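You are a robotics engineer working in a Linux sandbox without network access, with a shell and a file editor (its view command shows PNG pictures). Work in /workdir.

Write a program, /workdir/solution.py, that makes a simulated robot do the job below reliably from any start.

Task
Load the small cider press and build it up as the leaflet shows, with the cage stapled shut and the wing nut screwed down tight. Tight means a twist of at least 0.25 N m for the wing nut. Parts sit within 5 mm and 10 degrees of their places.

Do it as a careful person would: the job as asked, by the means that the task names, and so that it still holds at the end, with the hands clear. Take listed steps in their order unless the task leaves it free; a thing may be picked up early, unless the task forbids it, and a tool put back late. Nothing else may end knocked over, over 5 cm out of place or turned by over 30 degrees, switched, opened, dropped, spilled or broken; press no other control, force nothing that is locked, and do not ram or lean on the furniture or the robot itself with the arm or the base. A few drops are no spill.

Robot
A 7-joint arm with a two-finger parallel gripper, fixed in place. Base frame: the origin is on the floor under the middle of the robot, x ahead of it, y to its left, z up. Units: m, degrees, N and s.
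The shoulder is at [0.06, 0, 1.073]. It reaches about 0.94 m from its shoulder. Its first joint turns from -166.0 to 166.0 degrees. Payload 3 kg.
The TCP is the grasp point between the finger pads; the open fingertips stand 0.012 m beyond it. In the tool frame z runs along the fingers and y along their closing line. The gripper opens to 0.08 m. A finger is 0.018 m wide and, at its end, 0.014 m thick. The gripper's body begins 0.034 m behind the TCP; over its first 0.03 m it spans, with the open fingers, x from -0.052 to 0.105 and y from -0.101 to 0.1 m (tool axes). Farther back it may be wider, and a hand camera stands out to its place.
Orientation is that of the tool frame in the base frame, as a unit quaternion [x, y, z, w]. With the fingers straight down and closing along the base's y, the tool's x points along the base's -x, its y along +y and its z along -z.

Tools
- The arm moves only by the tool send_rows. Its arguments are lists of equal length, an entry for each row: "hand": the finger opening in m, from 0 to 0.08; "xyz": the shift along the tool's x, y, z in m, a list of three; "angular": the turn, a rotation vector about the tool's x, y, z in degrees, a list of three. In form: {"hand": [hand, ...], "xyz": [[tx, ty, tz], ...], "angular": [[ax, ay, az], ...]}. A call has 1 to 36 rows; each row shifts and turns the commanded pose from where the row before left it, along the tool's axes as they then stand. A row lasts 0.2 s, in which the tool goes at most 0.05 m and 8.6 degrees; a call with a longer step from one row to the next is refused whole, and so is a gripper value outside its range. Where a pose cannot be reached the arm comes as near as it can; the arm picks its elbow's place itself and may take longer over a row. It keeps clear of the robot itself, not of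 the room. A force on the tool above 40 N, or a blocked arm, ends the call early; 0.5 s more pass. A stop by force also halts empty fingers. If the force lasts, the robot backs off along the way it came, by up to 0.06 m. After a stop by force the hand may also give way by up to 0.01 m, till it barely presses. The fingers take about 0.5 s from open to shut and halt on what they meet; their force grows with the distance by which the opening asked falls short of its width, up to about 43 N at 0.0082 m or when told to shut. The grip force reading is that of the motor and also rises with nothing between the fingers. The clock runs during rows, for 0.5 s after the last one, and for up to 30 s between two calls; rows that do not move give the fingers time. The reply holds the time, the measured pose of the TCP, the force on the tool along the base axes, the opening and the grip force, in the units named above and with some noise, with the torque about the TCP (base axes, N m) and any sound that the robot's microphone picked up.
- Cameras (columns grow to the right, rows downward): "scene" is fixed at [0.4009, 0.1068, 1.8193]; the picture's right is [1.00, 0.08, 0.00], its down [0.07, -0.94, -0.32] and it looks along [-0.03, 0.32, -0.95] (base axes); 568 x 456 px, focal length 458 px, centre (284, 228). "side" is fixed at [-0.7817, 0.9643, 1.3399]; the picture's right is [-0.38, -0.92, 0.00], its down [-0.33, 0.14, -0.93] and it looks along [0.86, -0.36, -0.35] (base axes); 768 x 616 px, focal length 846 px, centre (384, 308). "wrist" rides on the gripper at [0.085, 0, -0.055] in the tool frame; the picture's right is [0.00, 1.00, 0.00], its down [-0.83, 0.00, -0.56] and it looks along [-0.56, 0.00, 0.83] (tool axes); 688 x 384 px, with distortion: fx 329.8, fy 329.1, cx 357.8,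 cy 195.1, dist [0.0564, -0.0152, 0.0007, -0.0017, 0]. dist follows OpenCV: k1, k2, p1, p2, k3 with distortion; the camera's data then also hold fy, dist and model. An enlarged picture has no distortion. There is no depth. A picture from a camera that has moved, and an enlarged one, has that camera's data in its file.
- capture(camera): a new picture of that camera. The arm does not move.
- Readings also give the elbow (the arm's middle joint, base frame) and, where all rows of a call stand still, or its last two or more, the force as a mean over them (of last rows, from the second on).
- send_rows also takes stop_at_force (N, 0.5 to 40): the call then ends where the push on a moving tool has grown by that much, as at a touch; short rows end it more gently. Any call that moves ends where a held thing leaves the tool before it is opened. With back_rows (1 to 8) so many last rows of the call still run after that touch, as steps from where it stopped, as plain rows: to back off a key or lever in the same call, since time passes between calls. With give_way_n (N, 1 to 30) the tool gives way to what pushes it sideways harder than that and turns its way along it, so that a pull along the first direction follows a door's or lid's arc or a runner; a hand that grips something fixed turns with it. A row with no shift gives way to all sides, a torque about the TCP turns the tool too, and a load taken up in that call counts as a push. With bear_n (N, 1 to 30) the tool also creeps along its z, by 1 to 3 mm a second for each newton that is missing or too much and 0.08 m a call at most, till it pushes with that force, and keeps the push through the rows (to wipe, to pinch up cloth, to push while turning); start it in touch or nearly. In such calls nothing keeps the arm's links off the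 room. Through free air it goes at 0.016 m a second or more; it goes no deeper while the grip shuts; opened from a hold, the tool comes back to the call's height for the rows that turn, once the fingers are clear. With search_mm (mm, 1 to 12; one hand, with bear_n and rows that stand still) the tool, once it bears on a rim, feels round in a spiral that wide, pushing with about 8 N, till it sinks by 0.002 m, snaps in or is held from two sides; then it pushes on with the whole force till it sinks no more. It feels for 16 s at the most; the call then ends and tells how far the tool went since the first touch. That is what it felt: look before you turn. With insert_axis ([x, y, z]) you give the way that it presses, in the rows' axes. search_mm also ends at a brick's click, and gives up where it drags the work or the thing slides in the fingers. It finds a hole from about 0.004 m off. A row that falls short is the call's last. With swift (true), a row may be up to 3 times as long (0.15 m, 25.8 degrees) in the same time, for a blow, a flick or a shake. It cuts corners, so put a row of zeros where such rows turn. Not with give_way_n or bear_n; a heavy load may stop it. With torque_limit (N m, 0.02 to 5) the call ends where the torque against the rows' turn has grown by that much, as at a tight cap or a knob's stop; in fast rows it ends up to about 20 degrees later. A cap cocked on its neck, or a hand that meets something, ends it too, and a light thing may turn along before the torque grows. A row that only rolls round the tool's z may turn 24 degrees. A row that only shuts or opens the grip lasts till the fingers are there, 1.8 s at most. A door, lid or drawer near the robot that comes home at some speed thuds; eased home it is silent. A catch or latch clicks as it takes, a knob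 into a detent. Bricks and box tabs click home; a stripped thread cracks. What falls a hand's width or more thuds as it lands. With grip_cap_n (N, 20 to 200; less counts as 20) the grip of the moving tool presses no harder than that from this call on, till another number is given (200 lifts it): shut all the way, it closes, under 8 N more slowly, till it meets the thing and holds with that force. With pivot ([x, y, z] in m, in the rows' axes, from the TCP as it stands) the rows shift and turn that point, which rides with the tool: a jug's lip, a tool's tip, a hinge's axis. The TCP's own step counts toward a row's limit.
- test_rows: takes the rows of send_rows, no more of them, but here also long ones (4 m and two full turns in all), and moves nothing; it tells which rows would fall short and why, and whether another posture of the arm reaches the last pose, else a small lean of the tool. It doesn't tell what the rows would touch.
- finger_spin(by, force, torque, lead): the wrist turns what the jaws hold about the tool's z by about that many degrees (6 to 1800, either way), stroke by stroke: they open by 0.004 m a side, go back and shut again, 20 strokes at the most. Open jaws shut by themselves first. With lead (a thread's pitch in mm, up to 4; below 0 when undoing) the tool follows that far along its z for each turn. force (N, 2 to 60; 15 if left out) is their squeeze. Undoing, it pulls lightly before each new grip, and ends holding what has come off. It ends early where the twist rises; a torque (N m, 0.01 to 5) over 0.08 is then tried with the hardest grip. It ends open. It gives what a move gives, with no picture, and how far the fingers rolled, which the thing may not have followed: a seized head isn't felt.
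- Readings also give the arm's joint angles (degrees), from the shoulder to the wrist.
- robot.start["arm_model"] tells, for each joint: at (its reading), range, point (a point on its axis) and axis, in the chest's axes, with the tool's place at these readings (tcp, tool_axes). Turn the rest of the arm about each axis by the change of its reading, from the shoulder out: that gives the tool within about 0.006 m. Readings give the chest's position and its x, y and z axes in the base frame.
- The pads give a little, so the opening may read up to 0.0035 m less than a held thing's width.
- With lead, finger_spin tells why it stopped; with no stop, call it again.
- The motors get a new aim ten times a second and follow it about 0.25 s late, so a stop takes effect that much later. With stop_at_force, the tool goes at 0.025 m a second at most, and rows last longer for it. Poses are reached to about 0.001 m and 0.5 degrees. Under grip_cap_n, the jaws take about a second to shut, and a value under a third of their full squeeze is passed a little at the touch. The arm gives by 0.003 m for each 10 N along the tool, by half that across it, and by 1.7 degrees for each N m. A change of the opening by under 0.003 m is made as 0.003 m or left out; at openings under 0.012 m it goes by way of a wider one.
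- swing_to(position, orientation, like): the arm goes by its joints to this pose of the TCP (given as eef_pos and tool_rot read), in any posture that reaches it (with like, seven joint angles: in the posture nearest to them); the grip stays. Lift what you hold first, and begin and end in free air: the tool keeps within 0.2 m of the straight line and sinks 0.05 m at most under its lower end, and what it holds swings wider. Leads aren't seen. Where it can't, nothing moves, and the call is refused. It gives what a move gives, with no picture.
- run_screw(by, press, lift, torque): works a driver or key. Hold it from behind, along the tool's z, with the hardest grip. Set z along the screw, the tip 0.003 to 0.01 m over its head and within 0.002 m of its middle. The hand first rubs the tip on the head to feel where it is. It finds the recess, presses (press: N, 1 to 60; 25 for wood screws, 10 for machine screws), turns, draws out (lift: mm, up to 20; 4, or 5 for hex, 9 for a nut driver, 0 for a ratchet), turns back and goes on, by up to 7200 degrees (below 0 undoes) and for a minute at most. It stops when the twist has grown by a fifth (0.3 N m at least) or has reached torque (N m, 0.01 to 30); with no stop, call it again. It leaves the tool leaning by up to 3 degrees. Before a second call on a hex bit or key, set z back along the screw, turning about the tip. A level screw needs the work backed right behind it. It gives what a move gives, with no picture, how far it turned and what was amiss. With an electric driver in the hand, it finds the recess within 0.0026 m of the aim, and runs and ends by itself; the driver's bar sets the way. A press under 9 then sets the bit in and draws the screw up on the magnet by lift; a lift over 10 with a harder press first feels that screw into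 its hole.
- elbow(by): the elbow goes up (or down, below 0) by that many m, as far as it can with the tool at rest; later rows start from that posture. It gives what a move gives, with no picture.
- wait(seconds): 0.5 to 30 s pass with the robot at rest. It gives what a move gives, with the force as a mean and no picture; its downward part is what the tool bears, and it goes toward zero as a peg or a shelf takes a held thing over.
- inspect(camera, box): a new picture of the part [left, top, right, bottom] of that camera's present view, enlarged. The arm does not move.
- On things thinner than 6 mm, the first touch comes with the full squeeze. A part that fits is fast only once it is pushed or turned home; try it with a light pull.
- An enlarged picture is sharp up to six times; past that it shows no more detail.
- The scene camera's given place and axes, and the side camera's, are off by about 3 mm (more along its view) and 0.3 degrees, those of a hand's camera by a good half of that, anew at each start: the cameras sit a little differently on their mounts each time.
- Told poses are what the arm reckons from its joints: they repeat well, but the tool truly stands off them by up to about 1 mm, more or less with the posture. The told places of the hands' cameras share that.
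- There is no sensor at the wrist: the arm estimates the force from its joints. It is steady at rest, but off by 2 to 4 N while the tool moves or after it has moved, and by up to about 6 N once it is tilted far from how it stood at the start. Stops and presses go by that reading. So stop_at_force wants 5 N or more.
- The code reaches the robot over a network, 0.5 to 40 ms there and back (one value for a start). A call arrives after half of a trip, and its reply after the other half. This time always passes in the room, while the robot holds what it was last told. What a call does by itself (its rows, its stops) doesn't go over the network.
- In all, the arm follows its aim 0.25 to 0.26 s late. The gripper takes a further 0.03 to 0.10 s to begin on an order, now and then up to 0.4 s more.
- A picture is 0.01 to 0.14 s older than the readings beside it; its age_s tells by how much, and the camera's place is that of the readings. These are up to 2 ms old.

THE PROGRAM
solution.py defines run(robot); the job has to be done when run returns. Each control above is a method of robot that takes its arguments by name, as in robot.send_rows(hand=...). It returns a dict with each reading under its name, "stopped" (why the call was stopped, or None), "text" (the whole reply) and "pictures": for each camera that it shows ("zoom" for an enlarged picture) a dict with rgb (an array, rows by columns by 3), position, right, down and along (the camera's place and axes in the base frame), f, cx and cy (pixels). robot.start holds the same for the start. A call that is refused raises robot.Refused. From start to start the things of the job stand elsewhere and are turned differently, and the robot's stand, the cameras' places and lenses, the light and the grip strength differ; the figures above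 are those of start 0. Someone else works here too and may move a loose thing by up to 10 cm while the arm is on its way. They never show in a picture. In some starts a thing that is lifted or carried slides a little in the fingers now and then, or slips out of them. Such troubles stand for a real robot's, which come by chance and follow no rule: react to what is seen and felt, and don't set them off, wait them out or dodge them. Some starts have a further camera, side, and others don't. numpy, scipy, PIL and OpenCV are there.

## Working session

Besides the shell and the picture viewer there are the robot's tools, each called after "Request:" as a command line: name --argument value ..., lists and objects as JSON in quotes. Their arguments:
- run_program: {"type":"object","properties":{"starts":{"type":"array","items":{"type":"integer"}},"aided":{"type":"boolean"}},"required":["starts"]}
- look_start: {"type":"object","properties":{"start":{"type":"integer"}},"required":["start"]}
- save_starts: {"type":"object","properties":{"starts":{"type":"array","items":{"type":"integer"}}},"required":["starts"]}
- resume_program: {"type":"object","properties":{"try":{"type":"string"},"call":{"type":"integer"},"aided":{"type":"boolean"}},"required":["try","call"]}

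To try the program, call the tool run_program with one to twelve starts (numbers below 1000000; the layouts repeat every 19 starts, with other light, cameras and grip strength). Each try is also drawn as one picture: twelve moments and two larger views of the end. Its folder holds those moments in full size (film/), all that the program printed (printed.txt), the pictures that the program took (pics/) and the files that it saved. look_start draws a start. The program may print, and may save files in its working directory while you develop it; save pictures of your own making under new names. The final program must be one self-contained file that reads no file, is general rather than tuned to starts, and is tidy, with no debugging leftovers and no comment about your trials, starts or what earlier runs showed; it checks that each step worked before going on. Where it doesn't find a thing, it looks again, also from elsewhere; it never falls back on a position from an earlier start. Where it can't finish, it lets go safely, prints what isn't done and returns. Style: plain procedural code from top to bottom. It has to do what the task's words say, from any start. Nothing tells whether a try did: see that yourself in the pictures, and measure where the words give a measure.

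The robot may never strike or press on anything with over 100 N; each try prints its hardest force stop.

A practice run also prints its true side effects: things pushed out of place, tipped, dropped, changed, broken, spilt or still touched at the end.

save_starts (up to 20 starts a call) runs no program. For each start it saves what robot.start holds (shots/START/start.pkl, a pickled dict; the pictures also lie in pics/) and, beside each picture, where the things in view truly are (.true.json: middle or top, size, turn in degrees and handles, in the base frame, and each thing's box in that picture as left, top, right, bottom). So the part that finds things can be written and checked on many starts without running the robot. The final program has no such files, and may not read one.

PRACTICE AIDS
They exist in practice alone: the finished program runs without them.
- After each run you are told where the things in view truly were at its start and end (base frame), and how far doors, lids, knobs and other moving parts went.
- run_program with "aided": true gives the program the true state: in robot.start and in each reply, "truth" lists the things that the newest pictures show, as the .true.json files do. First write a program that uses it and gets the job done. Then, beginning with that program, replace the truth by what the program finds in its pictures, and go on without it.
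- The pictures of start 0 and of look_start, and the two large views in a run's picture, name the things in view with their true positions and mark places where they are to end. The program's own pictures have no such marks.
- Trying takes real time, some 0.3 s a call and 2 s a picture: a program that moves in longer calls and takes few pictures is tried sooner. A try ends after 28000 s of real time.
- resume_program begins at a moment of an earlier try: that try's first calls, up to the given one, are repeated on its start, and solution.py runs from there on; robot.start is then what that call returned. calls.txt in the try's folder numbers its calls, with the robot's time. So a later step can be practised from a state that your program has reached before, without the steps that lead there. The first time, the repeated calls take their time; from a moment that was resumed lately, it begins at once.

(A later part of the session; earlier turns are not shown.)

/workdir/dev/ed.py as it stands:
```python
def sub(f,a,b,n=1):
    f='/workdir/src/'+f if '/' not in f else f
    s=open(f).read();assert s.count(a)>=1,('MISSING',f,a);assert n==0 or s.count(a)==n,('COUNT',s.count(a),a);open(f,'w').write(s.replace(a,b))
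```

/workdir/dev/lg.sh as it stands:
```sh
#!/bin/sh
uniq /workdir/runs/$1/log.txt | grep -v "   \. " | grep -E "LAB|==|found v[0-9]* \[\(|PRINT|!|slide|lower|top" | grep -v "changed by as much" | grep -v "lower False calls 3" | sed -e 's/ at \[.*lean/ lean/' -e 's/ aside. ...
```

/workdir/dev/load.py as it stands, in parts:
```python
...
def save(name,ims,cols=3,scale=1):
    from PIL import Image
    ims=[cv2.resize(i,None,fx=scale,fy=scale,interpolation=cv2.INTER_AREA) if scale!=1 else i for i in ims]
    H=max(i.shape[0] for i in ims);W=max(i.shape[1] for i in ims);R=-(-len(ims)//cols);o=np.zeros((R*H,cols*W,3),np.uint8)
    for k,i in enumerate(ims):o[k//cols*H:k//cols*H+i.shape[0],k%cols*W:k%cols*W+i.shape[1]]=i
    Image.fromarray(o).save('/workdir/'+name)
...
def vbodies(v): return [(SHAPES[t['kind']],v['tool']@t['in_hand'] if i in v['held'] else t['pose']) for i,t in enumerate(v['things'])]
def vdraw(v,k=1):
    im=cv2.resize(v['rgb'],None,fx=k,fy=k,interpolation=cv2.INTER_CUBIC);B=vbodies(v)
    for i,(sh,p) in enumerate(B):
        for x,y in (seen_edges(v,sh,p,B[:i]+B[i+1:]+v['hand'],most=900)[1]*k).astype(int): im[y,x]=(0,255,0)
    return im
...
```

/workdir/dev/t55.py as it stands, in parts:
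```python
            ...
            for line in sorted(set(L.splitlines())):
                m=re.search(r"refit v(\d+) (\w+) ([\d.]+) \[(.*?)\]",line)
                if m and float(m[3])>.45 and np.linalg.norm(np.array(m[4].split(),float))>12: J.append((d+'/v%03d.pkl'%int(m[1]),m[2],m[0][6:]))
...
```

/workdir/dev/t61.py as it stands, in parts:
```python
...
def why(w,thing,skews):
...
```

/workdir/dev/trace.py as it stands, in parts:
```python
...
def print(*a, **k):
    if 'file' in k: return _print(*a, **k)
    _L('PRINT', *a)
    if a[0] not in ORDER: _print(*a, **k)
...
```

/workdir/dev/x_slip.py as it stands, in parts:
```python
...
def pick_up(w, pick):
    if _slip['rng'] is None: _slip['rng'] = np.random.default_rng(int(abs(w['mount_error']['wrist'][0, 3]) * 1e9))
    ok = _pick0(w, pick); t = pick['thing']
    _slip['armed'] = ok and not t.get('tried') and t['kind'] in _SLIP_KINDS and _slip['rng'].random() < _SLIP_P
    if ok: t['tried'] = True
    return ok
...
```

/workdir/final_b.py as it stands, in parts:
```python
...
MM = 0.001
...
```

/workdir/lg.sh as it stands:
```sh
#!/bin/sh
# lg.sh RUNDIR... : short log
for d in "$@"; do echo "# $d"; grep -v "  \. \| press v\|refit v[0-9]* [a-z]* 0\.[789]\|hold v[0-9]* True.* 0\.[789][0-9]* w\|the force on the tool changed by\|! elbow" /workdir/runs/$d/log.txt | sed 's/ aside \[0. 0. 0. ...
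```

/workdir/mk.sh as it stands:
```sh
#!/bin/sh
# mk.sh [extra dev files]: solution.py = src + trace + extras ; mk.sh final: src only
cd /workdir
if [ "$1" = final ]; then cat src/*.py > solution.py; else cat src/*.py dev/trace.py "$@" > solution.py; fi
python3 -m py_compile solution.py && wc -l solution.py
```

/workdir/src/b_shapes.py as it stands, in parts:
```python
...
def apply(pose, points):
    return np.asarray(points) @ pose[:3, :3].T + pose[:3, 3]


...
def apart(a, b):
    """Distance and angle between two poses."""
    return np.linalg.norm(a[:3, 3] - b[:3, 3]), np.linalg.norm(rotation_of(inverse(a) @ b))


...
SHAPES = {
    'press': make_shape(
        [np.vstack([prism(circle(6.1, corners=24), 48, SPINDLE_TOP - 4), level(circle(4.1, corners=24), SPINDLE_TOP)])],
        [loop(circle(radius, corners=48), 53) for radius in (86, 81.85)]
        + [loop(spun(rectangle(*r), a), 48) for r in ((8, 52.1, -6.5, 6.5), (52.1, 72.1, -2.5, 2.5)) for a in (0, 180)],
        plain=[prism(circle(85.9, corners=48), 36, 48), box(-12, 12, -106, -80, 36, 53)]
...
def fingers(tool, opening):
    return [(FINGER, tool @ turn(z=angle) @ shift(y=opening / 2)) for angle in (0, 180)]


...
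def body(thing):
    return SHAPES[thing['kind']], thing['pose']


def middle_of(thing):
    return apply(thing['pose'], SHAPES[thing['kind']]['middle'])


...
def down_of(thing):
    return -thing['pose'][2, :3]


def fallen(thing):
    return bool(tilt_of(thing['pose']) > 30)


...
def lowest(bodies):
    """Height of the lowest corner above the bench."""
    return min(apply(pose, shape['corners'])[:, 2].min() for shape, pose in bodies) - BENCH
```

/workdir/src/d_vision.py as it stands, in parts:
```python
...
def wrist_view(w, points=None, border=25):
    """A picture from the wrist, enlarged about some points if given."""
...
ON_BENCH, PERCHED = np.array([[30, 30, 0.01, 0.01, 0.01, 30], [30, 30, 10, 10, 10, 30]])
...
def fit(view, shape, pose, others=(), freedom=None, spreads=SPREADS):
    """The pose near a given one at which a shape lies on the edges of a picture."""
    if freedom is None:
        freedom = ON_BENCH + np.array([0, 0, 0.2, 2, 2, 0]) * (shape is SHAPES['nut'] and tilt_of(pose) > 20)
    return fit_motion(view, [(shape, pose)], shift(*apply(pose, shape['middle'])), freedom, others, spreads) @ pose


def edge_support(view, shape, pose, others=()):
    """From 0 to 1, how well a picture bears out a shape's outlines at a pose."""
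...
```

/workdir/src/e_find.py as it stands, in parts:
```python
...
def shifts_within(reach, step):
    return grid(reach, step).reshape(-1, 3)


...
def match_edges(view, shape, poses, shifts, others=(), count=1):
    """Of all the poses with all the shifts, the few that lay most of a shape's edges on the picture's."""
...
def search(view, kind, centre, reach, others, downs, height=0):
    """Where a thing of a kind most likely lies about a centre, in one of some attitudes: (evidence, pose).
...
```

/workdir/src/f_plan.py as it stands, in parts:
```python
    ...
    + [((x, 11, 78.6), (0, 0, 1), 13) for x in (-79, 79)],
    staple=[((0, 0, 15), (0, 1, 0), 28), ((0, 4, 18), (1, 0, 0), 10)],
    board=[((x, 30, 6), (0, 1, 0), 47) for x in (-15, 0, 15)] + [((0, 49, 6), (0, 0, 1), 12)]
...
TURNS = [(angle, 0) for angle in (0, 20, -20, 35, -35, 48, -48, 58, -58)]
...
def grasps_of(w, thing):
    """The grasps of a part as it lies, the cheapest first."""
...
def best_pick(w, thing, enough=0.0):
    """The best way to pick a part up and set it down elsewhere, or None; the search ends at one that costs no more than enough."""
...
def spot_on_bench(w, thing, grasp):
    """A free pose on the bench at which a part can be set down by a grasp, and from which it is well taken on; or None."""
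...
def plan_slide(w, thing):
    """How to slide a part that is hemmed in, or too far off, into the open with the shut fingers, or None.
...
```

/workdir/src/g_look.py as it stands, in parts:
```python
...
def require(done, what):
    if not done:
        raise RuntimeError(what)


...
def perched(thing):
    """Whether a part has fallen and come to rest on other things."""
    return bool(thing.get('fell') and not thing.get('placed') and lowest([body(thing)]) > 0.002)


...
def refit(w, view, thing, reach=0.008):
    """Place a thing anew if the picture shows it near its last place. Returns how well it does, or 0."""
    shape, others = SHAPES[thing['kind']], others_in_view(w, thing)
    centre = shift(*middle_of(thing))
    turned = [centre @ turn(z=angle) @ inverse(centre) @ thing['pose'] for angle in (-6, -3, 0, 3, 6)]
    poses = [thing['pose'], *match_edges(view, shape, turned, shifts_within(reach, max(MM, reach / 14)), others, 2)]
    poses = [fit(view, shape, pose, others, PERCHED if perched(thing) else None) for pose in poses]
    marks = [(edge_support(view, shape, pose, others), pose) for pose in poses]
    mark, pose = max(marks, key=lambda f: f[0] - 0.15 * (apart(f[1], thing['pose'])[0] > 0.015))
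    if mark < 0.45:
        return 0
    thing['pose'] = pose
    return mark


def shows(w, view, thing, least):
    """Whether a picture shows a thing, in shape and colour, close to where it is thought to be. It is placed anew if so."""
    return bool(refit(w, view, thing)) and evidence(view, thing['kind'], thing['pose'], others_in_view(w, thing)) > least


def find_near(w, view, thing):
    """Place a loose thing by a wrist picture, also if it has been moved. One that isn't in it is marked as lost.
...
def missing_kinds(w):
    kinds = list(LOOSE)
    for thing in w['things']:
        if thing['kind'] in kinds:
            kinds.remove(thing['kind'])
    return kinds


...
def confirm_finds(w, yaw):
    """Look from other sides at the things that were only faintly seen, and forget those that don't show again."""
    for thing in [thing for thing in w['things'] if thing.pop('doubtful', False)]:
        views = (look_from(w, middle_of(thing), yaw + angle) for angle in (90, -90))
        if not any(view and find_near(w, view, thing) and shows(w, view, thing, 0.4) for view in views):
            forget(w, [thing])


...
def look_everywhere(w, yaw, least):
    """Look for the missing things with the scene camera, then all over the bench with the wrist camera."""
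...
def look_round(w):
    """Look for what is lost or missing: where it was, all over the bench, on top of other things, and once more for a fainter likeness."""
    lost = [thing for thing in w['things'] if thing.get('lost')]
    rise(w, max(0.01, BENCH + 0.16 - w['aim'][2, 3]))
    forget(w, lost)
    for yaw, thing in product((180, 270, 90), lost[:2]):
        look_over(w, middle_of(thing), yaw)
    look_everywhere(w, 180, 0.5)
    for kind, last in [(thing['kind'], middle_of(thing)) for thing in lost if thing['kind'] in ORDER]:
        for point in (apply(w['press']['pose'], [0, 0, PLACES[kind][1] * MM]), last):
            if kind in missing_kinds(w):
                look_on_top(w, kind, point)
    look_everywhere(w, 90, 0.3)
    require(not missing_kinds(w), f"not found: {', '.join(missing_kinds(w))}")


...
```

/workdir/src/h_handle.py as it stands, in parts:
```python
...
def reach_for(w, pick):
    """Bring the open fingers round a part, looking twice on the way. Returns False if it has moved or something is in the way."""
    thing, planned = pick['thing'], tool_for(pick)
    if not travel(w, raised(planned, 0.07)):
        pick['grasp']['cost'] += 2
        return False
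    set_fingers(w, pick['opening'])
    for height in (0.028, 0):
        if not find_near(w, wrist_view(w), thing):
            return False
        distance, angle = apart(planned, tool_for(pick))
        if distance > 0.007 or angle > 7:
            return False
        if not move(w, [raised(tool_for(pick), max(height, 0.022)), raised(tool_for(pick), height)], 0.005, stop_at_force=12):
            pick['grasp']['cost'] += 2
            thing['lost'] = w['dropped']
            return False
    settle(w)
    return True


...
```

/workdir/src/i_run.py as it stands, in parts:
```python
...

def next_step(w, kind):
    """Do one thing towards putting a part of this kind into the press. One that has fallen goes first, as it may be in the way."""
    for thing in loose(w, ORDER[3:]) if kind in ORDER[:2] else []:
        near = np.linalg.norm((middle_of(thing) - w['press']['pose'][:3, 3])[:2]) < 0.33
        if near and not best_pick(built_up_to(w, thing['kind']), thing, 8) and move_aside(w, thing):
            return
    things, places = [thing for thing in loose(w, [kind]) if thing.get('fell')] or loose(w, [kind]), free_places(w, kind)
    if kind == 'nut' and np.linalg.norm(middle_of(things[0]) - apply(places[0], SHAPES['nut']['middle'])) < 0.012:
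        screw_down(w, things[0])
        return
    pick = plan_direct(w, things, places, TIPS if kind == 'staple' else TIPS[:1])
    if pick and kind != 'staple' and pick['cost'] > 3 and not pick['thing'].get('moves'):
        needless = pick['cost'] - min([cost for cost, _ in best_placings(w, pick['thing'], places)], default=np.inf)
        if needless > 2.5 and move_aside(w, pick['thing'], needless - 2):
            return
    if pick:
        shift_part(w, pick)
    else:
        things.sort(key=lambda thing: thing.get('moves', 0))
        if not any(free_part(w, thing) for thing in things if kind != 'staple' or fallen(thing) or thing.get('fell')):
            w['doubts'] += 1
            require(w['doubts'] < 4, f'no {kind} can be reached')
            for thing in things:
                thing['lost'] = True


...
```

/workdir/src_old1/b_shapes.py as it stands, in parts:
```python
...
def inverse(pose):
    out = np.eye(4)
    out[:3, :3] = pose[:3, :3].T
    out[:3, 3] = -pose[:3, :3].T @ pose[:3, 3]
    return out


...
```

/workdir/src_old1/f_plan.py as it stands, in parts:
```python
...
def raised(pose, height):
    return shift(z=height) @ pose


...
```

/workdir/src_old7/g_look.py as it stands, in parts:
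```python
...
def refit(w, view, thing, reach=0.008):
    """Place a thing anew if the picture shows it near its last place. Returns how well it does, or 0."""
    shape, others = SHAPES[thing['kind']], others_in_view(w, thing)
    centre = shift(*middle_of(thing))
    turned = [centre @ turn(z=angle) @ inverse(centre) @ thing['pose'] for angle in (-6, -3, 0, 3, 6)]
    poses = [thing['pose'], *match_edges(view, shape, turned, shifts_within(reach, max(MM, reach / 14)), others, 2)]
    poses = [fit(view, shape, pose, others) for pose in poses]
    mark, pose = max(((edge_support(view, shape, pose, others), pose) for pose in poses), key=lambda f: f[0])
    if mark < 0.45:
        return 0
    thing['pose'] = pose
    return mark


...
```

```bash
cd /workdir && uniq runs/071_start1/log.txt | grep -v "   \. " | awk -F'[][ ]' '$2>=110 && $2<=122' | cut -c1-150; echo; uniq runs/071_start17/log.txt | grep -v "   \. " | awk -F'[][ ]' '$2>=183 && $2<=190' | cut -c1-150; cat > dev/t60.py <<'E'
exec(open('/workdir/dev/load.py').read())
def vl(r,i):
    d=pickle.load(open(f'/workdir/runs/{r}/v{i:03d}.pkl','rb'));d['rgb']=cv2.imdecode(d['png'],1)
    d['log']=cv2.GaussianBlur(np.log(d['rgb'].astype(np.float32)+15),(0,0),0.7);d['hand']=fingers(d['tool'],d['width']) if 'tool' in d else []
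    return d
if __name__=='__main__':
    save('a.png',[vdraw(vl(a.split(':')[0],int(a.split(':')[1]))) for a in sys.argv[1:]],3,.9)
E
python3 dev/t60.py 071_start1:24 071_start1:25 071_start14:13 071_start17:39 071_start17:40 071_start17:41 071_start11:54 071_start11:55 071_start7:52
```

```text
[110 217s] refit v23 plate 0.56 [-6.3 -4.2 -0. ] [-0.   0.   2.1]
[110 217s] refit v23 nut 0.62 [-0.8  1.3 -0. ] [-0.  0.  8.]
[110 220s] found v23 [('cage', [0.494, 0.117, 0.771], -167, None)]
[110 221s] == pick cage [0.494, 0.117, 0.771] at [60. 14. 38.] lean -31 skew (0, 0) cost 1.5 aside [0. 0. 0.] t 201.0
[113 228s] refit v24 cage 0 [-0.  0. -0.] [ 0.  0. -0.]
[114 256s] == look round ['cage'] t 225.4
[118 260s] refit v25 plate 0.6 [-0.7 -0.2 -0. ] [-0.  -0.  -2.3]
[118 260s] refit v25 nut 0.66 [-0.1 -1.8 -0. ] [-0.  -0.   6.6]
[118 263s] found v25 [('cage', [0.493, 0.117, 0.771], -167, None)]
[118 265s] == pick cage [0.493, 0.117, 0.771] at [60. 14. 38.] lean -31 skew (0, 0) cost 1.5 aside [0. 0. 0.] t 231.0
[121 271s] refit v26 cage 0 [ 0. -0.  0.] [0. 0. 0.]
[122 298s] == look round ['cage'] t 253.9

[183 300s] refit v39 staple 0 [-0.  0.  0.] [ 0.  0. -0.]
[183 301s] refit v39 staple 0 [0. 0. 0.] [-0. -0.  0.]
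[183 301s] refit v39 staple 0.71 [-0.7 10.7 -0. ] [-0.  -0.   4.4]
[183 302s] found v39 [('staple', [0.472, 0.523, 0.745], 113, None)]
[185 306s] refit v40 staple 0.83 [0.  0.6 0. ] [-2.3  0.   0. ]
[185 306s] refit v40 staple 0.83 [-0. -0. -0.] [0.1 0.  0. ]
```

View /workdir/a.png

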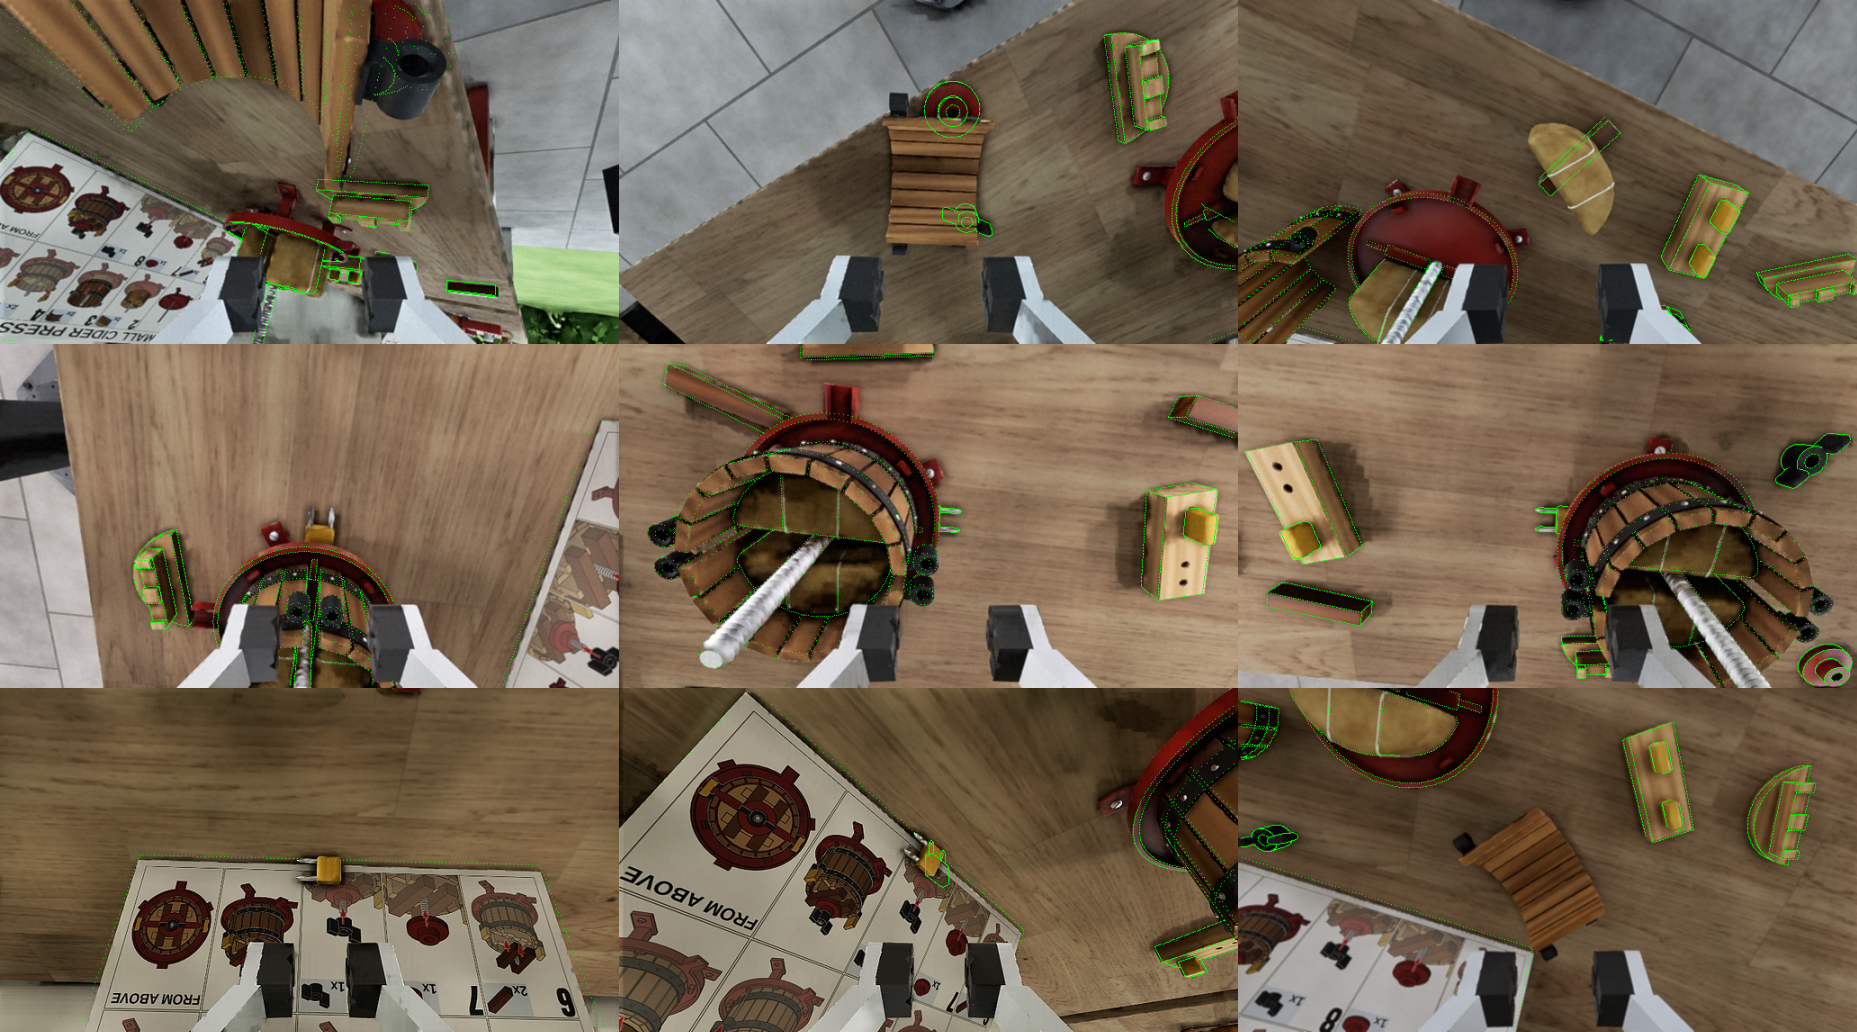

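```bash
cd /workdir && cat > dev/t62.py <<'E'
exec(open('/workdir/dev/t60.py').read().split("if __name__")[0])
import re,collections
from multiprocessing import Pool
def gain(v,t,o,starts=1):
    sh=SHAPES[t['kind']];p=fit(v,sh,match_edges(v,sh,[t['pose']],shifts_within(.008,MM),o)[0],o);q=fit(v,sh,p,o,PERCHED)
    return edge_support(v,sh,p,o),edge_support(v,sh,q,o),(apply(q,sh['middle'])-apply(p,sh['middle']))[2]/MM,apart(p,q)[1]
def one(a):
    r,i,k=a;v=vl(r,i)
    if 'tool' not in v: return
    B=vbodies(v);c=[j for j,t in enumerate(v['things']) if t['kind']==k and not t.get('placed') and j not in v['held']]
    if not c: return
    j=min(c,key=lambda j:np.linalg.norm(middle_of(v['things'][j])-v['tool'][:3,3]));t=v['things'][j]
    if np.linalg.norm(middle_of(t)-v['tool'][:3,3])>.2: return
    try: return (k+('*' if fallen(t) else ''),r,i,*gain(v,t,B[:j]+B[j+1:]))
    except IndexError: return
if __name__=='__main__':
    J=[]
    for d in sorted(glob.glob('/workdir/runs/052_*'))[:8]+sorted(glob.glob('/workdir/runs/07[01]_*')):
        for line in sorted(set(open(d+'/log.txt').read().splitlines())):
            m=re.search(r"refit v(\d+) (\w+) ([\d.]+) ",line)
            if m and float(m[3])>.45: J.append((d[14:],int(m[1]),m[2]))
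    R=[r for r in Pool(2).map(one,sorted(set(J)),4) if r and r[3]>.45];D=collections.defaultdict(list)
    for r in R: D[r[0]].append(r[3:])
    for k,a in sorted(D.items()):
        a=np.array(a);g=a[:,1]-a[:,0];print(k,len(a),'support',np.percentile(a[:,0],[5,50]).round(2),'gain',np.percentile(g,[50,90,98,100]).round(2),'dz',np.percentile(abs(a[:,2]),[50,95]).round(1),'tilt',np.percentile(a[:,3],[50,95]).round(1))
    for r in R:
        if r[4]-r[3]>.15: print(r[:3],np.round(r[3:],2))
    for r,i,j in (('071_start1',24,'cage'),('071_start14',14,'bundle')):
        v=vl(r,i);B=vbodies(v);n=[n for n,t in enumerate(v['things']) if t['kind']==j and t.get('fell') and not t.get('placed')][0]
        print(r,np.round(gain(v,v['things'][n],B[:n]+B[n+1:]),2))
E
export OMP_NUM_THREADS=1 OPENBLAS_NUM_THREADS=1; time python3 dev/t62.py
```

```text
block 44 support [0.76 0.86] gain [0.02 0.06 0.09 0.1 ] dz [2.  4.3] tilt [1.9 5.4]
block* 6 support [0.62 0.86] gain [0.02 0.04 0.05 0.06] dz [1.7 3.2] tilt [ 3.5 18.7]
board 86 support [0.8  0.89] gain [0.01 0.03 0.07 0.11] dz [0.4 1.2] tilt [0.4 0.8]
bundle 105 support [0.67 0.8 ] gain [0.06 0.14 0.17 0.26] dz [0.7 1.5] tilt [1.6 2.6]
bundle* 8 support [0.7  0.77] gain [0.04 0.12 0.14 0.14] dz [0.8 1.9] tilt [ 1.7 11.7]
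cage 93 support [0.75 0.83] gain [0.01 0.03 0.04 0.05] dz [0.3 0.8] tilt [0.4 0.7]
cage* 25 support [0.59 0.7 ] gain [0.11 0.17 0.24 0.26] dz [1.3 1.8] tilt [0.3 3.2]
nut 24 support [0.8  0.86] gain [0.01 0.02 0.03 0.04] dz [0.8 1.6] tilt [0.7 1.1]
nut* 10 support [0.75 0.83] gain [0.   0.03 0.07 0.08] dz [0.4 1.5] tilt [0.3 3.1]
plate 18 support [0.76 0.83] gain [0.   0.01 0.02 0.02] dz [0.3 0.6] tilt [0.8 2.4]
staple 40 support [0.47 0.81] gain [0.05 0.16 0.3  0.41] dz [ 1.6 13.5] tilt [ 3.6 15.6]
staple* 7 support [0.89 0.9 ] gain [0.01 0.02 0.02 0.02] dz [0.8 1.1] tilt [0.7 2.5]
('staple', '052_start76', 36) [ 0.68  0.86 -2.29  7.79]
('bundle', '052_start80', 9) [ 0.66  0.9  -2.89  1.56]
('staple', '052_start80', 37) [ 0.48  0.88 -6.68  4.97]
('bundle', '052_start81', 6) [ 0.74  0.9  -1.44  1.43]
('staple', '052_start81', 30) [ 0.51  0.68 11.49 11.45]
('staple', '052_start81', 31) [ 0.47  0.74 -7.29 10.  ]
('staple', '052_start81', 35) [ 0.66  0.83 -1.56 11.69]
('bundle', '070_start1', 13) [ 0.68  0.83 -1.05  2.94]
('bundle', '070_start11', 6) [ 0.73  0.89 -1.32  1.66]
('bundle', '070_start17', 29) [0.64 0.8  0.28 1.42]
('cage*', '071_start1', 21) [0.59 0.8  1.35 0.35]
('bundle', '071_start11', 7) [ 0.76  0.91 -1.24  1.46]
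('bundle', '071_start11', 16) [ 0.72  0.88 -1.29  2.58]
('bundle', '071_start11', 20) [ 0.58  0.84 -2.16  4.49]
('cage*', '071_start7', 39) [0.62 0.79 1.23 0.44]
('cage*', '071_start7', 59) [0.64 0.8  1.19 0.29]
('cage*', '071_start7', 96) [ 0.51  0.76 -6.78  6.41]
071_start1 [ 0.35  0.42 -3.78  2.78]
071_start14 [0.61 0.81 6.41 5.19]
real	0m30.417s
user	0m45.652s
sys	0m0.950s
```

```bash
cd /workdir && python3 - <<'E'
import sys; sys.path.insert(0,'dev')
from ed import sub
sub('g_look.py','''    """Place a thing anew if the picture shows it near its last place. Returns how well it does, or 0."""
''','''    """Place a thing anew if the picture shows it near its last place. Returns how well it does, or 0.

    One that fell may lean on something or lie on top of it.
    """
''')
sub('g_look.py','''    poses = [fit(view, shape, pose, others, PERCHED if perched(thing) else None) for pose in poses]
    marks = [(edge_support(view, shape, pose, others), pose) for pose in poses]
''','''    poses = [fit(view, shape, pose, others) for pose in poses]
    marks = [(edge_support(view, shape, pose, others), pose) for pose in poses]
    for pose in poses if thing.get('fell') and not thing.get('placed') else []:
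        pose = fit(view, shape, pose, others, PERCHED)
        pose = raised(pose, max(0, -lowest([(shape, pose)])))
        marks.append((edge_support(view, shape, pose, others) - 0.08 * (not perched(thing)), pose))
''')
sub('g_look.py',"lowest([body(thing)]) > 0.002)","lowest([body(thing)]) > 0.004)")
sub('g_look.py','''        if not any(view and find_near(w, view, thing) and shows(w, view, thing, 0.4) for view in views):
''','''        if not any(view and find_near(w, view, thing) and (refit(w, view, thing) > 0.78 or shows(w, view, thing, 0.4)) for view in views):
''')
sub('g_look.py','''    look_everywhere(w, 90, 0.3)
    require(not missing_kinds(w), f"not found: {', '.join(missing_kinds(w))}")
''','''    look_everywhere(w, 90, 0.3)
''')
sub('i_run.py','''                break
            next_step(w, kind)
''','''                break
            require(kind not in missing_kinds(w), f'a {kind} is not to be found')
            next_step(w, kind)
''')
sub('h_handle.py','''        if not find_near(w, wrist_view(w), thing):
            return False
''','''        if not find_near(w, wrist_view(w), thing):
            pick['grasp']['cost'] += 2 * fallen(thing)
            return False
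''')
sub('f_plan.py',"staple=[((0, 0, 15), (0, 1, 0), 28), ((0, 4, 18), (1, 0, 0), 10)],","staple=[((0, 0, 15), (0, 1, 0), 28), ((0, 4, 18), (1, 0, 0), 10), ((0, 0, -14), (0, 1, 0), 25)],")
s=open('dev/x_slip.py').read()
s=s.replace(".random() < _SLIP_P",".random() < (0.1 if t.get('fell') else _SLIP_P)")
open('dev/x_slip.py','w').write(s)
E
cat > dev/t63.py <<'E'
exec(open('/workdir/dev/t61.py').read().split("if __name__")[0])
w=pickle.load(open('/workdir/runs/071_start17/w173.pkl','rb'));w['grasps']={};w['things']=[t for t in w['things'] if not t.get('lost')]
exec(open('/workdir/dev/t60.py').read().split("def vl")[1].split("if __name__")[0].join(['def vl','']))
t=[t for t in vl('071_start17',41)['things'] if t['kind']=='staple' and t.get('fell')][0];w['things'].append(t)
print(apply(inverse(w['press']['pose']),middle_of(t)),down_of(t),len(grasps_of(w,t)))
print(why(w,t,TURNS[:3]));p=best_pick(w,t,1.5);print(p and (p['cost'],p['aside'],p['grasp']['lean'],p['grasp']['pose'][:3,3]));print(p and spot_on_bench(w,t,p['grasp']))
print(plan_slide(w,t))
E
export OMP_NUM_THREADS=1 OPENBLAS_NUM_THREADS=1; python3 dev/t63.py
```

```text
[-0.086  0.004  0.005] [ 1. -0.  0.] 36
{'hand press': 89, 'hand cage': 15, 'hand bundle': 4}
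None
None
None
```

```bash
cd /workdir && python3 - <<'E'
import sys; sys.path.insert(0,'dev')
from ed import sub
sub('f_plan.py',", ((0, 0, -14), (0, 1, 0), 25)],","],")
E
cat > dev/p_late.py <<'E'

SLIP_P = 0.4
SLIP_KINDS = ('board', 'block', 'plate', 'nut')
E
./mk.sh dev/p_late.py dev/x_slip.py
```

```text
2319 solution.py
```

Request:
run_program --starts '[2,3,4,6,8,10]'

```text
start 2: the program ran to its end; ended at 681 s after 419 calls; force stops 0; side effects: none; picture: runs/072_start2/film.png
truly, at the start (base frame, m): pulp bundle middle [0.92, 0.022, 0.771], turned -30.0 degrees; cage half middle [0.729, -0.381, 0.786], turned -39.0 degrees; cage staple middle [0.847, -0.078, 0.767], turned -136.0 degrees; half-moon board middle [0.691, -0.155, 0.758], turned -2.0 degrees; press block middle [0.755, -0.026, 0.75], turned 40.0 degrees; pulp bundle middle [0.338, -0.57, 0.771], turned 134.0 degrees; cage half middle [0.565, -0.533, 0.786], turned -31.0 degrees; cage staple middle [0.886, -0.118, 0.767], turned -136.0 degrees; half-moon board middle [0.414, -0.446, 0.758], turned -4.0 degrees; press block middle [0.428, -0.205, 0.75], turned 117.0 degrees; pressure plate middle [0.207, -0.603, 0.75], turned 154.0 degrees; wing nut middle [0.395, -0.317, 0.755], turned -174.0 degrees
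truly, at the end (base frame, m): pulp bundle middle [0.587, -0.376, 0.815], turned -135.0 degrees; cage half middle [0.59, -0.379, 0.83], turned -135.0 degrees; cage staple middle [0.512, -0.407, 0.871], turned -136.0 degrees; half-moon board middle [0.544, -0.331, 0.864], turned 45.0 degrees; press block middle [0.553, -0.367, 0.888], turned 45.0 degrees; pulp bundle middle [0.544, -0.332, 0.815], turned 45.0 degrees; cage half middle [0.542, -0.329, 0.83], turned 45.0 degrees; cage staple middle [0.619, -0.3, 0.871], turned 44.0 degrees; half-moon board middle [0.588, -0.376, 0.864], turned -136.0 degrees; press block middle [0.58, -0.34, 0.888], turned -136.0 degrees; pressure plate middle [0.565, -0.354, 0.908], turned -114.0 degrees; wing nut middle [0.566, -0.354, 0.944], turned -167.0 degrees; leaflet middle [0.79, -0.642, 0.873], turned -134.0 degrees
The press is built up and the wing nut is tight.

start 3: the program ran to its end; ended at 650 s after 403 calls; force stops 0; side effects: none; picture: runs/072_start3/film.png
truly, at the start (base frame, m): pulp bundle middle [0.399, 0.218, 0.771], turned -14.0 degrees; cage half middle [0.47, 0.591, 0.786], turned 173.0 degrees; cage staple middle [0.22, 0.505, 0.767], turned -32.0 degrees; half-moon board middle [0.355, 0.74, 0.758], turned -59.0 degrees; press block middle [0.116, 0.565, 0.75], turned 39.0 degrees; pulp bundle middle [0.607, 0.145, 0.771], turned -115.0 degrees; cage half middle [0.762, 0.279, 0.786], turned -123.0 degrees; cage staple middle [0.25, 0.552, 0.767], turned -32.0 degrees; half-moon board middle [0.627, 0.447, 0.758], turned -2.0 degrees; press block middle [0.57, 0.274, 0.75], turned -169.0 degrees; pressure plate middle [0.795, 0.136, 0.75], turned 83.0 degrees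; wing nut middle [0.66, 0.049, 0.755], turned -6.0 degrees; staple block middle [0.235, 0.529, 0.753], turned -32.0 degrees
truly, at the end (base frame, m): pulp bundle middle [0.482, 0.411, 0.815], turned -45.0 degrees; cage half middle [0.434, 0.363, 0.83], turned 136.0 degrees; cage staple middle [0.405, 0.441, 0.871], turned -46.0 degrees; half-moon board middle [0.482, 0.412, 0.864], turned -44.0 degrees; press block middle [0.447, 0.403, 0.888], turned -44.0 degrees; pulp bundle middle [0.438, 0.367, 0.815], turned 135.0 degrees; cage half middle [0.485, 0.413, 0.83], turned -44.0 degrees; cage staple middle [0.514, 0.335, 0.871], turned -46.0 degrees; half-moon board middle [0.437, 0.366, 0.864], turned 135.0 degrees; press block middle [0.474, 0.376, 0.888], turned 136.0 degrees; pressure plate middle [0.46, 0.389, 0.908], turned 95.0 degrees; wing nut middle [0.46, 0.389, 0.944], turned -14.0 degrees; staple block middle [0.235, 0.529, 0.753], turned -32.0 degrees; leaflet middle [0.752, 0.599, 0.873], turned -44.0 degrees
The press is built up and the wing nut is tight.

start 4: the program ran to its end; ended at 450 s after 288 calls; force stops 0; side effects: none; picture: runs/072_start4/film.png
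truly, at the start (base frame, m): pulp bundle middle [0.036, 0.595, 0.771], turned 132.0 degrees; cage half middle [0.337, 0.651, 0.786], turned 148.0 degrees; cage staple middle [0.163, 0.577, 0.767], turned -25.0 degrees; half-moon board middle [0.449, 0.558, 0.758], turned 62.0 degrees; press block middle [0.209, 0.454, 0.75], turned -78.0 degrees; pulp bundle middle [0.328, 0.292, 0.771], turned 115.0 degrees; cage half middle [0.596, 0.353, 0.786], turned 127.0 degrees; cage staple middle [0.187, 0.628, 0.767], turned -25.0 degrees; half-moon board middle [0.639, 0.017, 0.758], turned -154.0 degrees; press block middle [0.481, 0.167, 0.75], turned 177.0 degrees; pressure plate middle [0.748, 0.075, 0.75], turned 44.0 degrees; wing nut middle [0.713, 0.234, 0.755], turned 108.0 degrees
truly, at the end (base frame, m): pulp bundle middle [0.403, 0.403, 0.815], turned 136.0 degrees; cage half middle [0.4, 0.399, 0.83], turned 135.0 degrees; cage staple middle [0.371, 0.477, 0.871], turned -45.0 degrees; half-moon board middle [0.447, 0.448, 0.864], turned -45.0 degrees; press block middle [0.412, 0.439, 0.888], turned -46.0 degrees; pulp bundle middle [0.447, 0.448, 0.815], turned -45.0 degrees; cage half middle [0.449, 0.45, 0.83], turned -44.0 degrees; cage staple middle [0.479, 0.371, 0.871], turned -45.0 degrees; half-moon board middle [0.401, 0.402, 0.864], turned 135.0 degrees; press block middle [0.438, 0.412, 0.888], turned 135.0 degrees; pressure plate middle [0.425, 0.425, 0.908], turned 50.0 degrees; wing nut middle [0.424, 0.424, 0.944], turned 133.0 degrees; leaflet middle [0.624, 0.7, 0.873], turned -44.0 degrees; staple block middle [0.175, 0.602, 0.753], turned -25.0 degrees
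The press is built up and the wing nut is tight.

start 6: the program ran to its end; ended at 607 s after 363 calls; force stops 0; side effects: none; picture: runs/072_start6/film.png
truly, at the start (base frame, m): pulp bundle middle [0.218, 0.456, 0.771], turned 129.0 degrees; cage half middle [0.345, 0.686, 0.786], turned 149.0 degrees; cage staple middle [-0.001, 0.723, 0.767], turned -49.0 degrees; half-moon board middle [0.217, 0.636, 0.758], turned 117.0 degrees; press block middle [0.358, 0.808, 0.75], turned 32.0 degrees; pulp bundle middle [0.43, 0.258, 0.771], turned -36.0 degrees; cage half middle [0.6, 0.467, 0.786], turned 132.0 degrees; cage staple middle [0.041, 0.76, 0.767], turned -49.0 degrees; half-moon board middle [0.481, 0.384, 0.758], turned 15.0 degrees; press block middle [0.675, 0.131, 0.75], turned -145.0 degrees; pressure plate middle [0.539, 0.193, 0.75], turned -136.0 degrees; wing nut middle [0.67, 0.37, 0.755], turned -142.0 degrees
truly, at the end (base frame, m): pulp bundle middle [0.367, 0.51, 0.815], turned 135.0 degrees; cage half middle [0.414, 0.555, 0.83], turned -44.0 degrees; cage staple middle [0.335, 0.583, 0.871], turned -46.0 degrees; half-moon board middle [0.367, 0.508, 0.864], turned 135.0 degrees; press block middle [0.402, 0.516, 0.888], turned -45.0 degrees; pulp bundle middle [0.41, 0.552, 0.815], turned -45.0 degrees; cage half middle [0.364, 0.506, 0.83], turned 135.0 degrees; cage staple middle [0.443, 0.477, 0.871], turned -47.0 degrees; half-moon board middle [0.411, 0.554, 0.864], turned -45.0 degrees; press block middle [0.375, 0.544, 0.888], turned -44.0 degrees; pressure plate middle [0.39, 0.531, 0.908], turned -131.0 degrees; wing nut middle [0.389, 0.53, 0.944], turned -135.0 degrees; leaflet middle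 [0.695, 0.725, 0.873], turned -49.0 degrees
The press is built up and the wing nut is tight.

start 8: the program ran to its end; ended at 806 s after 506 calls; force stops 0; side effects: none; picture: runs/072_start8/film.png
truly, at the start (base frame, m): pulp bundle middle [0.629, 0.229, 0.771], turned -38.0 degrees; cage half middle [0.852, 0.171, 0.786], turned 34.0 degrees; cage staple middle [0.74, 0.297, 0.767], turned -65.0 degrees; half-moon board middle [0.856, -0.005, 0.758], turned 39.0 degrees; press block middle [0.778, 0.439, 0.75], turned -146.0 degrees; pulp bundle middle [0.547, 0.037, 0.771], turned 107.0 degrees; cage half middle [0.713, -0.401, 0.786], turned -84.0 degrees; cage staple middle [0.791, 0.321, 0.767], turned -65.0 degrees; half-moon board middle [0.919, -0.215, 0.758], turned -171.0 degrees; press block middle [0.671, -0.149, 0.75], turned -84.0 degrees; pressure plate middle [0.565, -0.218, 0.75], turned 153.0 degrees; wing nut middle [0.562, -0.423, 0.755], turned 52.0 degrees
truly, at the end (base frame, m): pulp bundle middle [0.731, 0.0, 0.815], turned -90.0 degrees; cage half middle [0.666, 0.0, 0.83], turned 91.0 degrees; cage staple middle [0.699, 0.075, 0.871], turned -93.0 degrees; half-moon board middle [0.732, 0.0, 0.864], turned -90.0 degrees; press block middle [0.7, 0.02, 0.888], turned -91.0 degrees; pulp bundle middle [0.671, 0.002, 0.815], turned 90.0 degrees; cage half middle [0.735, -0.001, 0.83], turned -89.0 degrees; cage staple middle [0.702, -0.075, 0.871], turned -92.0 degrees; half-moon board middle [0.67, 0.0, 0.864], turned 90.0 degrees; press block middle [0.701, -0.018, 0.888], turned 90.0 degrees; pressure plate middle [0.701, 0.0, 0.908], turned 138.0 degrees; wing nut middle [0.7, 0.0, 0.944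], turned 88.0 degrees; leaflet middle [1.058, 0.059, 0.873], turned -91.0 degrees; staple block middle [0.765, 0.309, 0.753], turned -65.0 degrees
The press is built up and the wing nut is tight.

start 10: the program ran to its end; ended at 1123 s after 610 calls; force stops 0; side effects: none; picture: runs/072_start10/film.png
truly, at the start (base frame, m): pulp bundle middle [0.4, 0.383, 0.771], turned 67.0 degrees; cage half middle [0.359, 0.776, 0.786], turned -50.0 degrees; cage staple middle [0.174, 0.595, 0.767], turned -68.0 degrees; half-moon board middle [0.338, 0.477, 0.758], turned -155.0 degrees; press block middle [0.155, 0.711, 0.75], turned 104.0 degrees; pulp bundle middle [0.536, 0.246, 0.771], turned -125.0 degrees; cage half middle [0.793, 0.352, 0.786], turned 128.0 degrees; cage staple middle [0.226, 0.616, 0.767], turned -68.0 degrees; half-moon board middle [0.653, 0.326, 0.758], turned 145.0 degrees; press block middle [0.629, 0.154, 0.75], turned 118.0 degrees; pressure plate middle [0.708, 0.039, 0.75], turned -44.0 degrees; wing nut middle [0.789, 0.087, 0.755], turned -109.0 degrees
truly, at the end (base frame, m): pulp bundle middle [0.509, 0.438, 0.815], turned 134.0 degrees; cage half middle [0.555, 0.485, 0.83], turned -45.0 degrees; cage staple middle [0.477, 0.514, 0.871], turned 135.0 degrees; half-moon board middle [0.552, 0.484, 0.864], turned -46.0 degrees; press block middle [0.155, 0.711, 0.75], turned 104.0 degrees; pulp bundle middle [0.553, 0.483, 0.815], turned -42.0 degrees; cage half middle [0.505, 0.436, 0.83], turned 135.0 degrees; cage staple middle [0.584, 0.406, 0.871], turned -46.0 degrees; half-moon board middle [0.507, 0.439, 0.864], turned 135.0 degrees; press block middle [0.561, 0.409, 0.885], turned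 -53.0 degrees; pressure plate middle [0.708, 0.039, 0.75], turned -44.0 degrees; wing nut middle [0.789, 0.087, 0.755], turned -109.0 degrees; leaflet middle [0.739, 0.712, 0.873], turned -49.0 degrees
Not done: a block is not in its place. Still to be fitted: block, plate, nut.
```

```bash
cd /workdir && for s in 2 3 4 6 8; do echo "=== $s"; dev/lg.sh 072_start$s | grep -E "LAB drop|found|left the|slide \(" | cut -c1-110; done; echo == 10;  dev/lg.sh 072_start10 | grep -A26 -m1 "LAB drop block"
```

```text
=== 2
[73 138s]   ! send_rows {'stop_at_force': 10} ['stopped in row 2: the held thing left the tool']
[78 144s] found v17 [('bundle', [0.592, -0.382, 0.815], -140, False_)]
[258 454s] LAB drop block row 2 of 21 from press 326 height 34
[267 463s] found v61 [('block', [0.727, -0.072, 0.749], -13, None)]
[335 589s] LAB drop plate row 16 of 22 from press 110 height 252
[343 597s] found v78 [('plate', [0.445, -0.458, 0.751], 134, None)]
[377 655s] found v83 [('plate', [0.349, -0.472, 0.751], -2, None)]
=== 3
[210 349s] LAB drop block row 15 of 27 from press 123 height 159
[218 357s] found v48 [('block', [0.36, 0.538, 0.75], 55, None)]
[257 420s] found v57 [('block', [0.138, 0.614, 0.749], -25, None)]
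[280 458s] found v62 [('block', [0.125, 0.597, 0.75], 77, None)]
[311 509s]   ! send_rows {} ['stopped in row 6: the held thing left the tool']
[317 522s] found v72 [('block', [0.563, 0.212, 0.749], -12, None)]
[335 549s]   ! send_rows {} ['stopped in row 8: the held thing left the tool']
[342 560s] found v78 [('block', [0.537, 0.197, 0.75], 39, None)]
=== 4
=== 6
[234 428s] slide (array([-117., -117.,    0.]), True, 'tilt', 40)
[252 451s] found v53 [('block', [0.34, 0.866, 0.75], 35, None)]
[256 462s] found v55 [('block', [0.345, 0.866, 0.749], -119, None)]
[258 468s] slide (array([-117., -117.,    0.]), True, 'tilt', 40)
[280 499s] found v57 [('block', [0.225, 0.744, 0.75], 35, None)]
[293 525s] LAB drop block row 15 of 23 from press 19 height 223
[299 536s] found v62 [('block', [0.402, 0.517, 0.888], -45, True_)]
[313 561s] LAB drop plate row 1 of 20 from press 346 height 33
[320 567s] found v66 [('plate', [0.533, 0.217, 0.751], 9, None)]
=== 8
[197 346s] LAB drop board row 9 of 18 from press 121 height 217
[205 356s] found v44 [('board', [0.824, -0.182, 0.758], 89, None)]
[262 465s] LAB drop board row 5 of 22 from press 149 height 131
[268 472s] found v59 [('board', [0.856, 0.003, 0.76], 39, None)]
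[296 516s] found v64 [('board', [0.619, 0.222, 0.758], 30, None)]
[326 583s]   ! send_rows {} ['stopped in row 7: the held thing left the tool']
[331 590s] found v72 [('block', [0.671, -0.147, 0.749], -156, None)]
[377 677s]   ! send_rows {} ['heard: thud', 'stopped in row 11: the held thing left the tool']
[381 681s] found v84 [('block', [0.761, -0.18, 0.75], 50, None)]
[414 730s] LAB drop block row 6 of 12 from press 366 height 26
[423 739s] found v93 [('block', [0.642, 0.36, 0.75], 45, None)]
[482 817s]   ! send_rows {} ['stopped in row 7: the held thing left the tool']
[487 822s] found v107 [('nut', [0.562, -0.422, 0.755], 52, None)]
== 10
[229 374s] LAB drop block row 13 of 20 from press 43 height 183
[232 376s] == look round ['block']
[235 379s] found v53 [('block', [0.618, 0.4, 0.749], 22, None)]
[243 393s] == pick block [0.528, 0.323, 0.749] lean 0 skew (0, 0) cost 5.7
[248 402s] == look round ['block']
[254 415s] PRINT block False [10.9 -1.1 -0. ] -7.5
[254 415s] found v58 [('block', [0.551, 0.437, 0.888], -53, False_)]
[254 416s] == pick block [0.551, 0.437, 0.888] lean 0 skew (0, 0) cost 0.8
[258 444s] == pick block [0.556, 0.404, 0.891] lean 0 skew (0, 0) cost 0.8
[265 453s] == pick block [0.565, 0.412, 0.897] lean 0 skew (0, 0) cost 0.9
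[274 469s] == look round ['block']
[279 478s] found v63 [('block', [0.668, 0.486, 0.75], 134, None)]
[287 502s] found v67 [('block', [0.638, 0.374, 0.75], 126, None)]
[308 534s] found v70 [('block', [0.607, 0.447, 0.788], 44, None)]
[314 550s] == pick block [0.456, 0.307, 0.788] lean 60 skew (20, 0) cost 2.8
[322 563s] == look round ['block']
[325 571s] PRINT block False [ 6.9 -1.6 -0. ] -3.6
[325 571s] found v73 [('block', [0.547, 0.44, 0.888], -49, False_)]
[325 572s] == pick block [0.547, 0.44, 0.888] lean 0 skew (0, 0) cost 0.8
[329 601s] == pick block [0.555, 0.404, 0.893] lean 0 skew (0, 0) cost 0.8
[336 611s] == pick block [0.565, 0.412, 0.893] lean 0 skew (0, 0) cost 0.8
[347 628s] == look round ['block']
[352 638s] found v78 [('block', [0.666, 0.491, 0.75], 135, None)]
[360 662s] found v82 [('block', [0.638, 0.374, 0.75], 126, None)]
[387 701s] found v86 [('block', [0.642, 0.389, 0.749], -16, None)]
[392 715s] == pick block [0.509, 0.31, 0.749] lean 9 skew (0, 0) cost 5.8
[396 722s] == look round ['block']
```

```bash
cd /workdir && uniq runs/072_start10/log.txt | grep -v "   \. " | awk -F'[][ ]' '$2>=232 && $2<=274' | cut -c1-150; python3 dev/t60.py 072_start10:53 072_start10:54 072_start10:55 072_start10:58 072_start10:59 072_start10:60 072_start10:61 072_start10:62 072_start10:70
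```

```text
[232 376s] == look round ['block'] t 362.2
[235 379s] found v53 [('block', [0.618, 0.4, 0.749], 22, None)]
[239 383s] refit v54 block 0 [-0.  0.  0.] [ 0.  0. -0.]
[243 389s] refit v55 block 0.49 [ -0.   22.3 -11.6] [ 3.2  0.  -0. ]
[243 390s] refit v55 block 0.61 [-0.  -0.1  0. ] [ 0. -0. -0.]
[243 391s] refit v55 block 0.61 [-0.  0. -0.] [-0. -0. -0.]
[243 393s] == pick block [0.528, 0.323, 0.749] at [-5. 39. 10.] lean 0 skew (0, 0) cost 5.7 aside [0. 0. 0.] t 378.5
[247 400s] refit v56 block 0 [0. 0. 0.] [-0.  0. -0.]
[248 402s] == look round ['block'] t 390.9
[252 408s] refit v57 block 0 [0. 0. 0.] [-0.  0. -0.]
[252 408s] refit v57 block 0.61 [-0.4  1.4 -0. ] [ 0.  -0.  -0.9]
[252 408s] found v57 []
[254 415s] refit v58 block 0.47 [10.9 -1.1 -0. ] [-0.   0.  -7.5]
[254 415s] PRINT block False [10.9 -1.1 -0. ] -7.5
[254 415s] found v58 [('block', [0.551, 0.437, 0.888], -53, np.False_)]
[254 416s] == pick block [0.551, 0.437, 0.888] at [ 0. 38. 20.] lean 0 skew (0, 0) cost 0.8 aside [0. 0. 0.] t 400.9
[257 422s] refit v59 block 0.57 [  5.5 -12.1   4. ] [3.5 2.7 4.5]
[258 444s] == pick block [0.556, 0.404, 0.891] at [ 0. 38. 20.] lean 0 skew (0, 0) cost 0.8 aside [0. 0. 0.] t 423.5
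[264 451s] refit v60 block 0.95 [ -0.8 -13.4   5.3] [-5.8 -2.3 -0.1]
[265 453s] == pick block [0.565, 0.412, 0.897] at [ 0. 38. 20.] lean 0 skew (0, 0) cost 0.9 aside [0. 0. 0.] t 434.4
[268 455s] refit v61 block 0.95 [-0.1 -1.5  1.2] [ 2.4 -0.1 -0.5]
[270 458s] refit v62 block 0.96 [-0.4  1.1 -5.4] [1.1 0.4 0.1]
[274 469s] == look round ['block'] t 444.5
```

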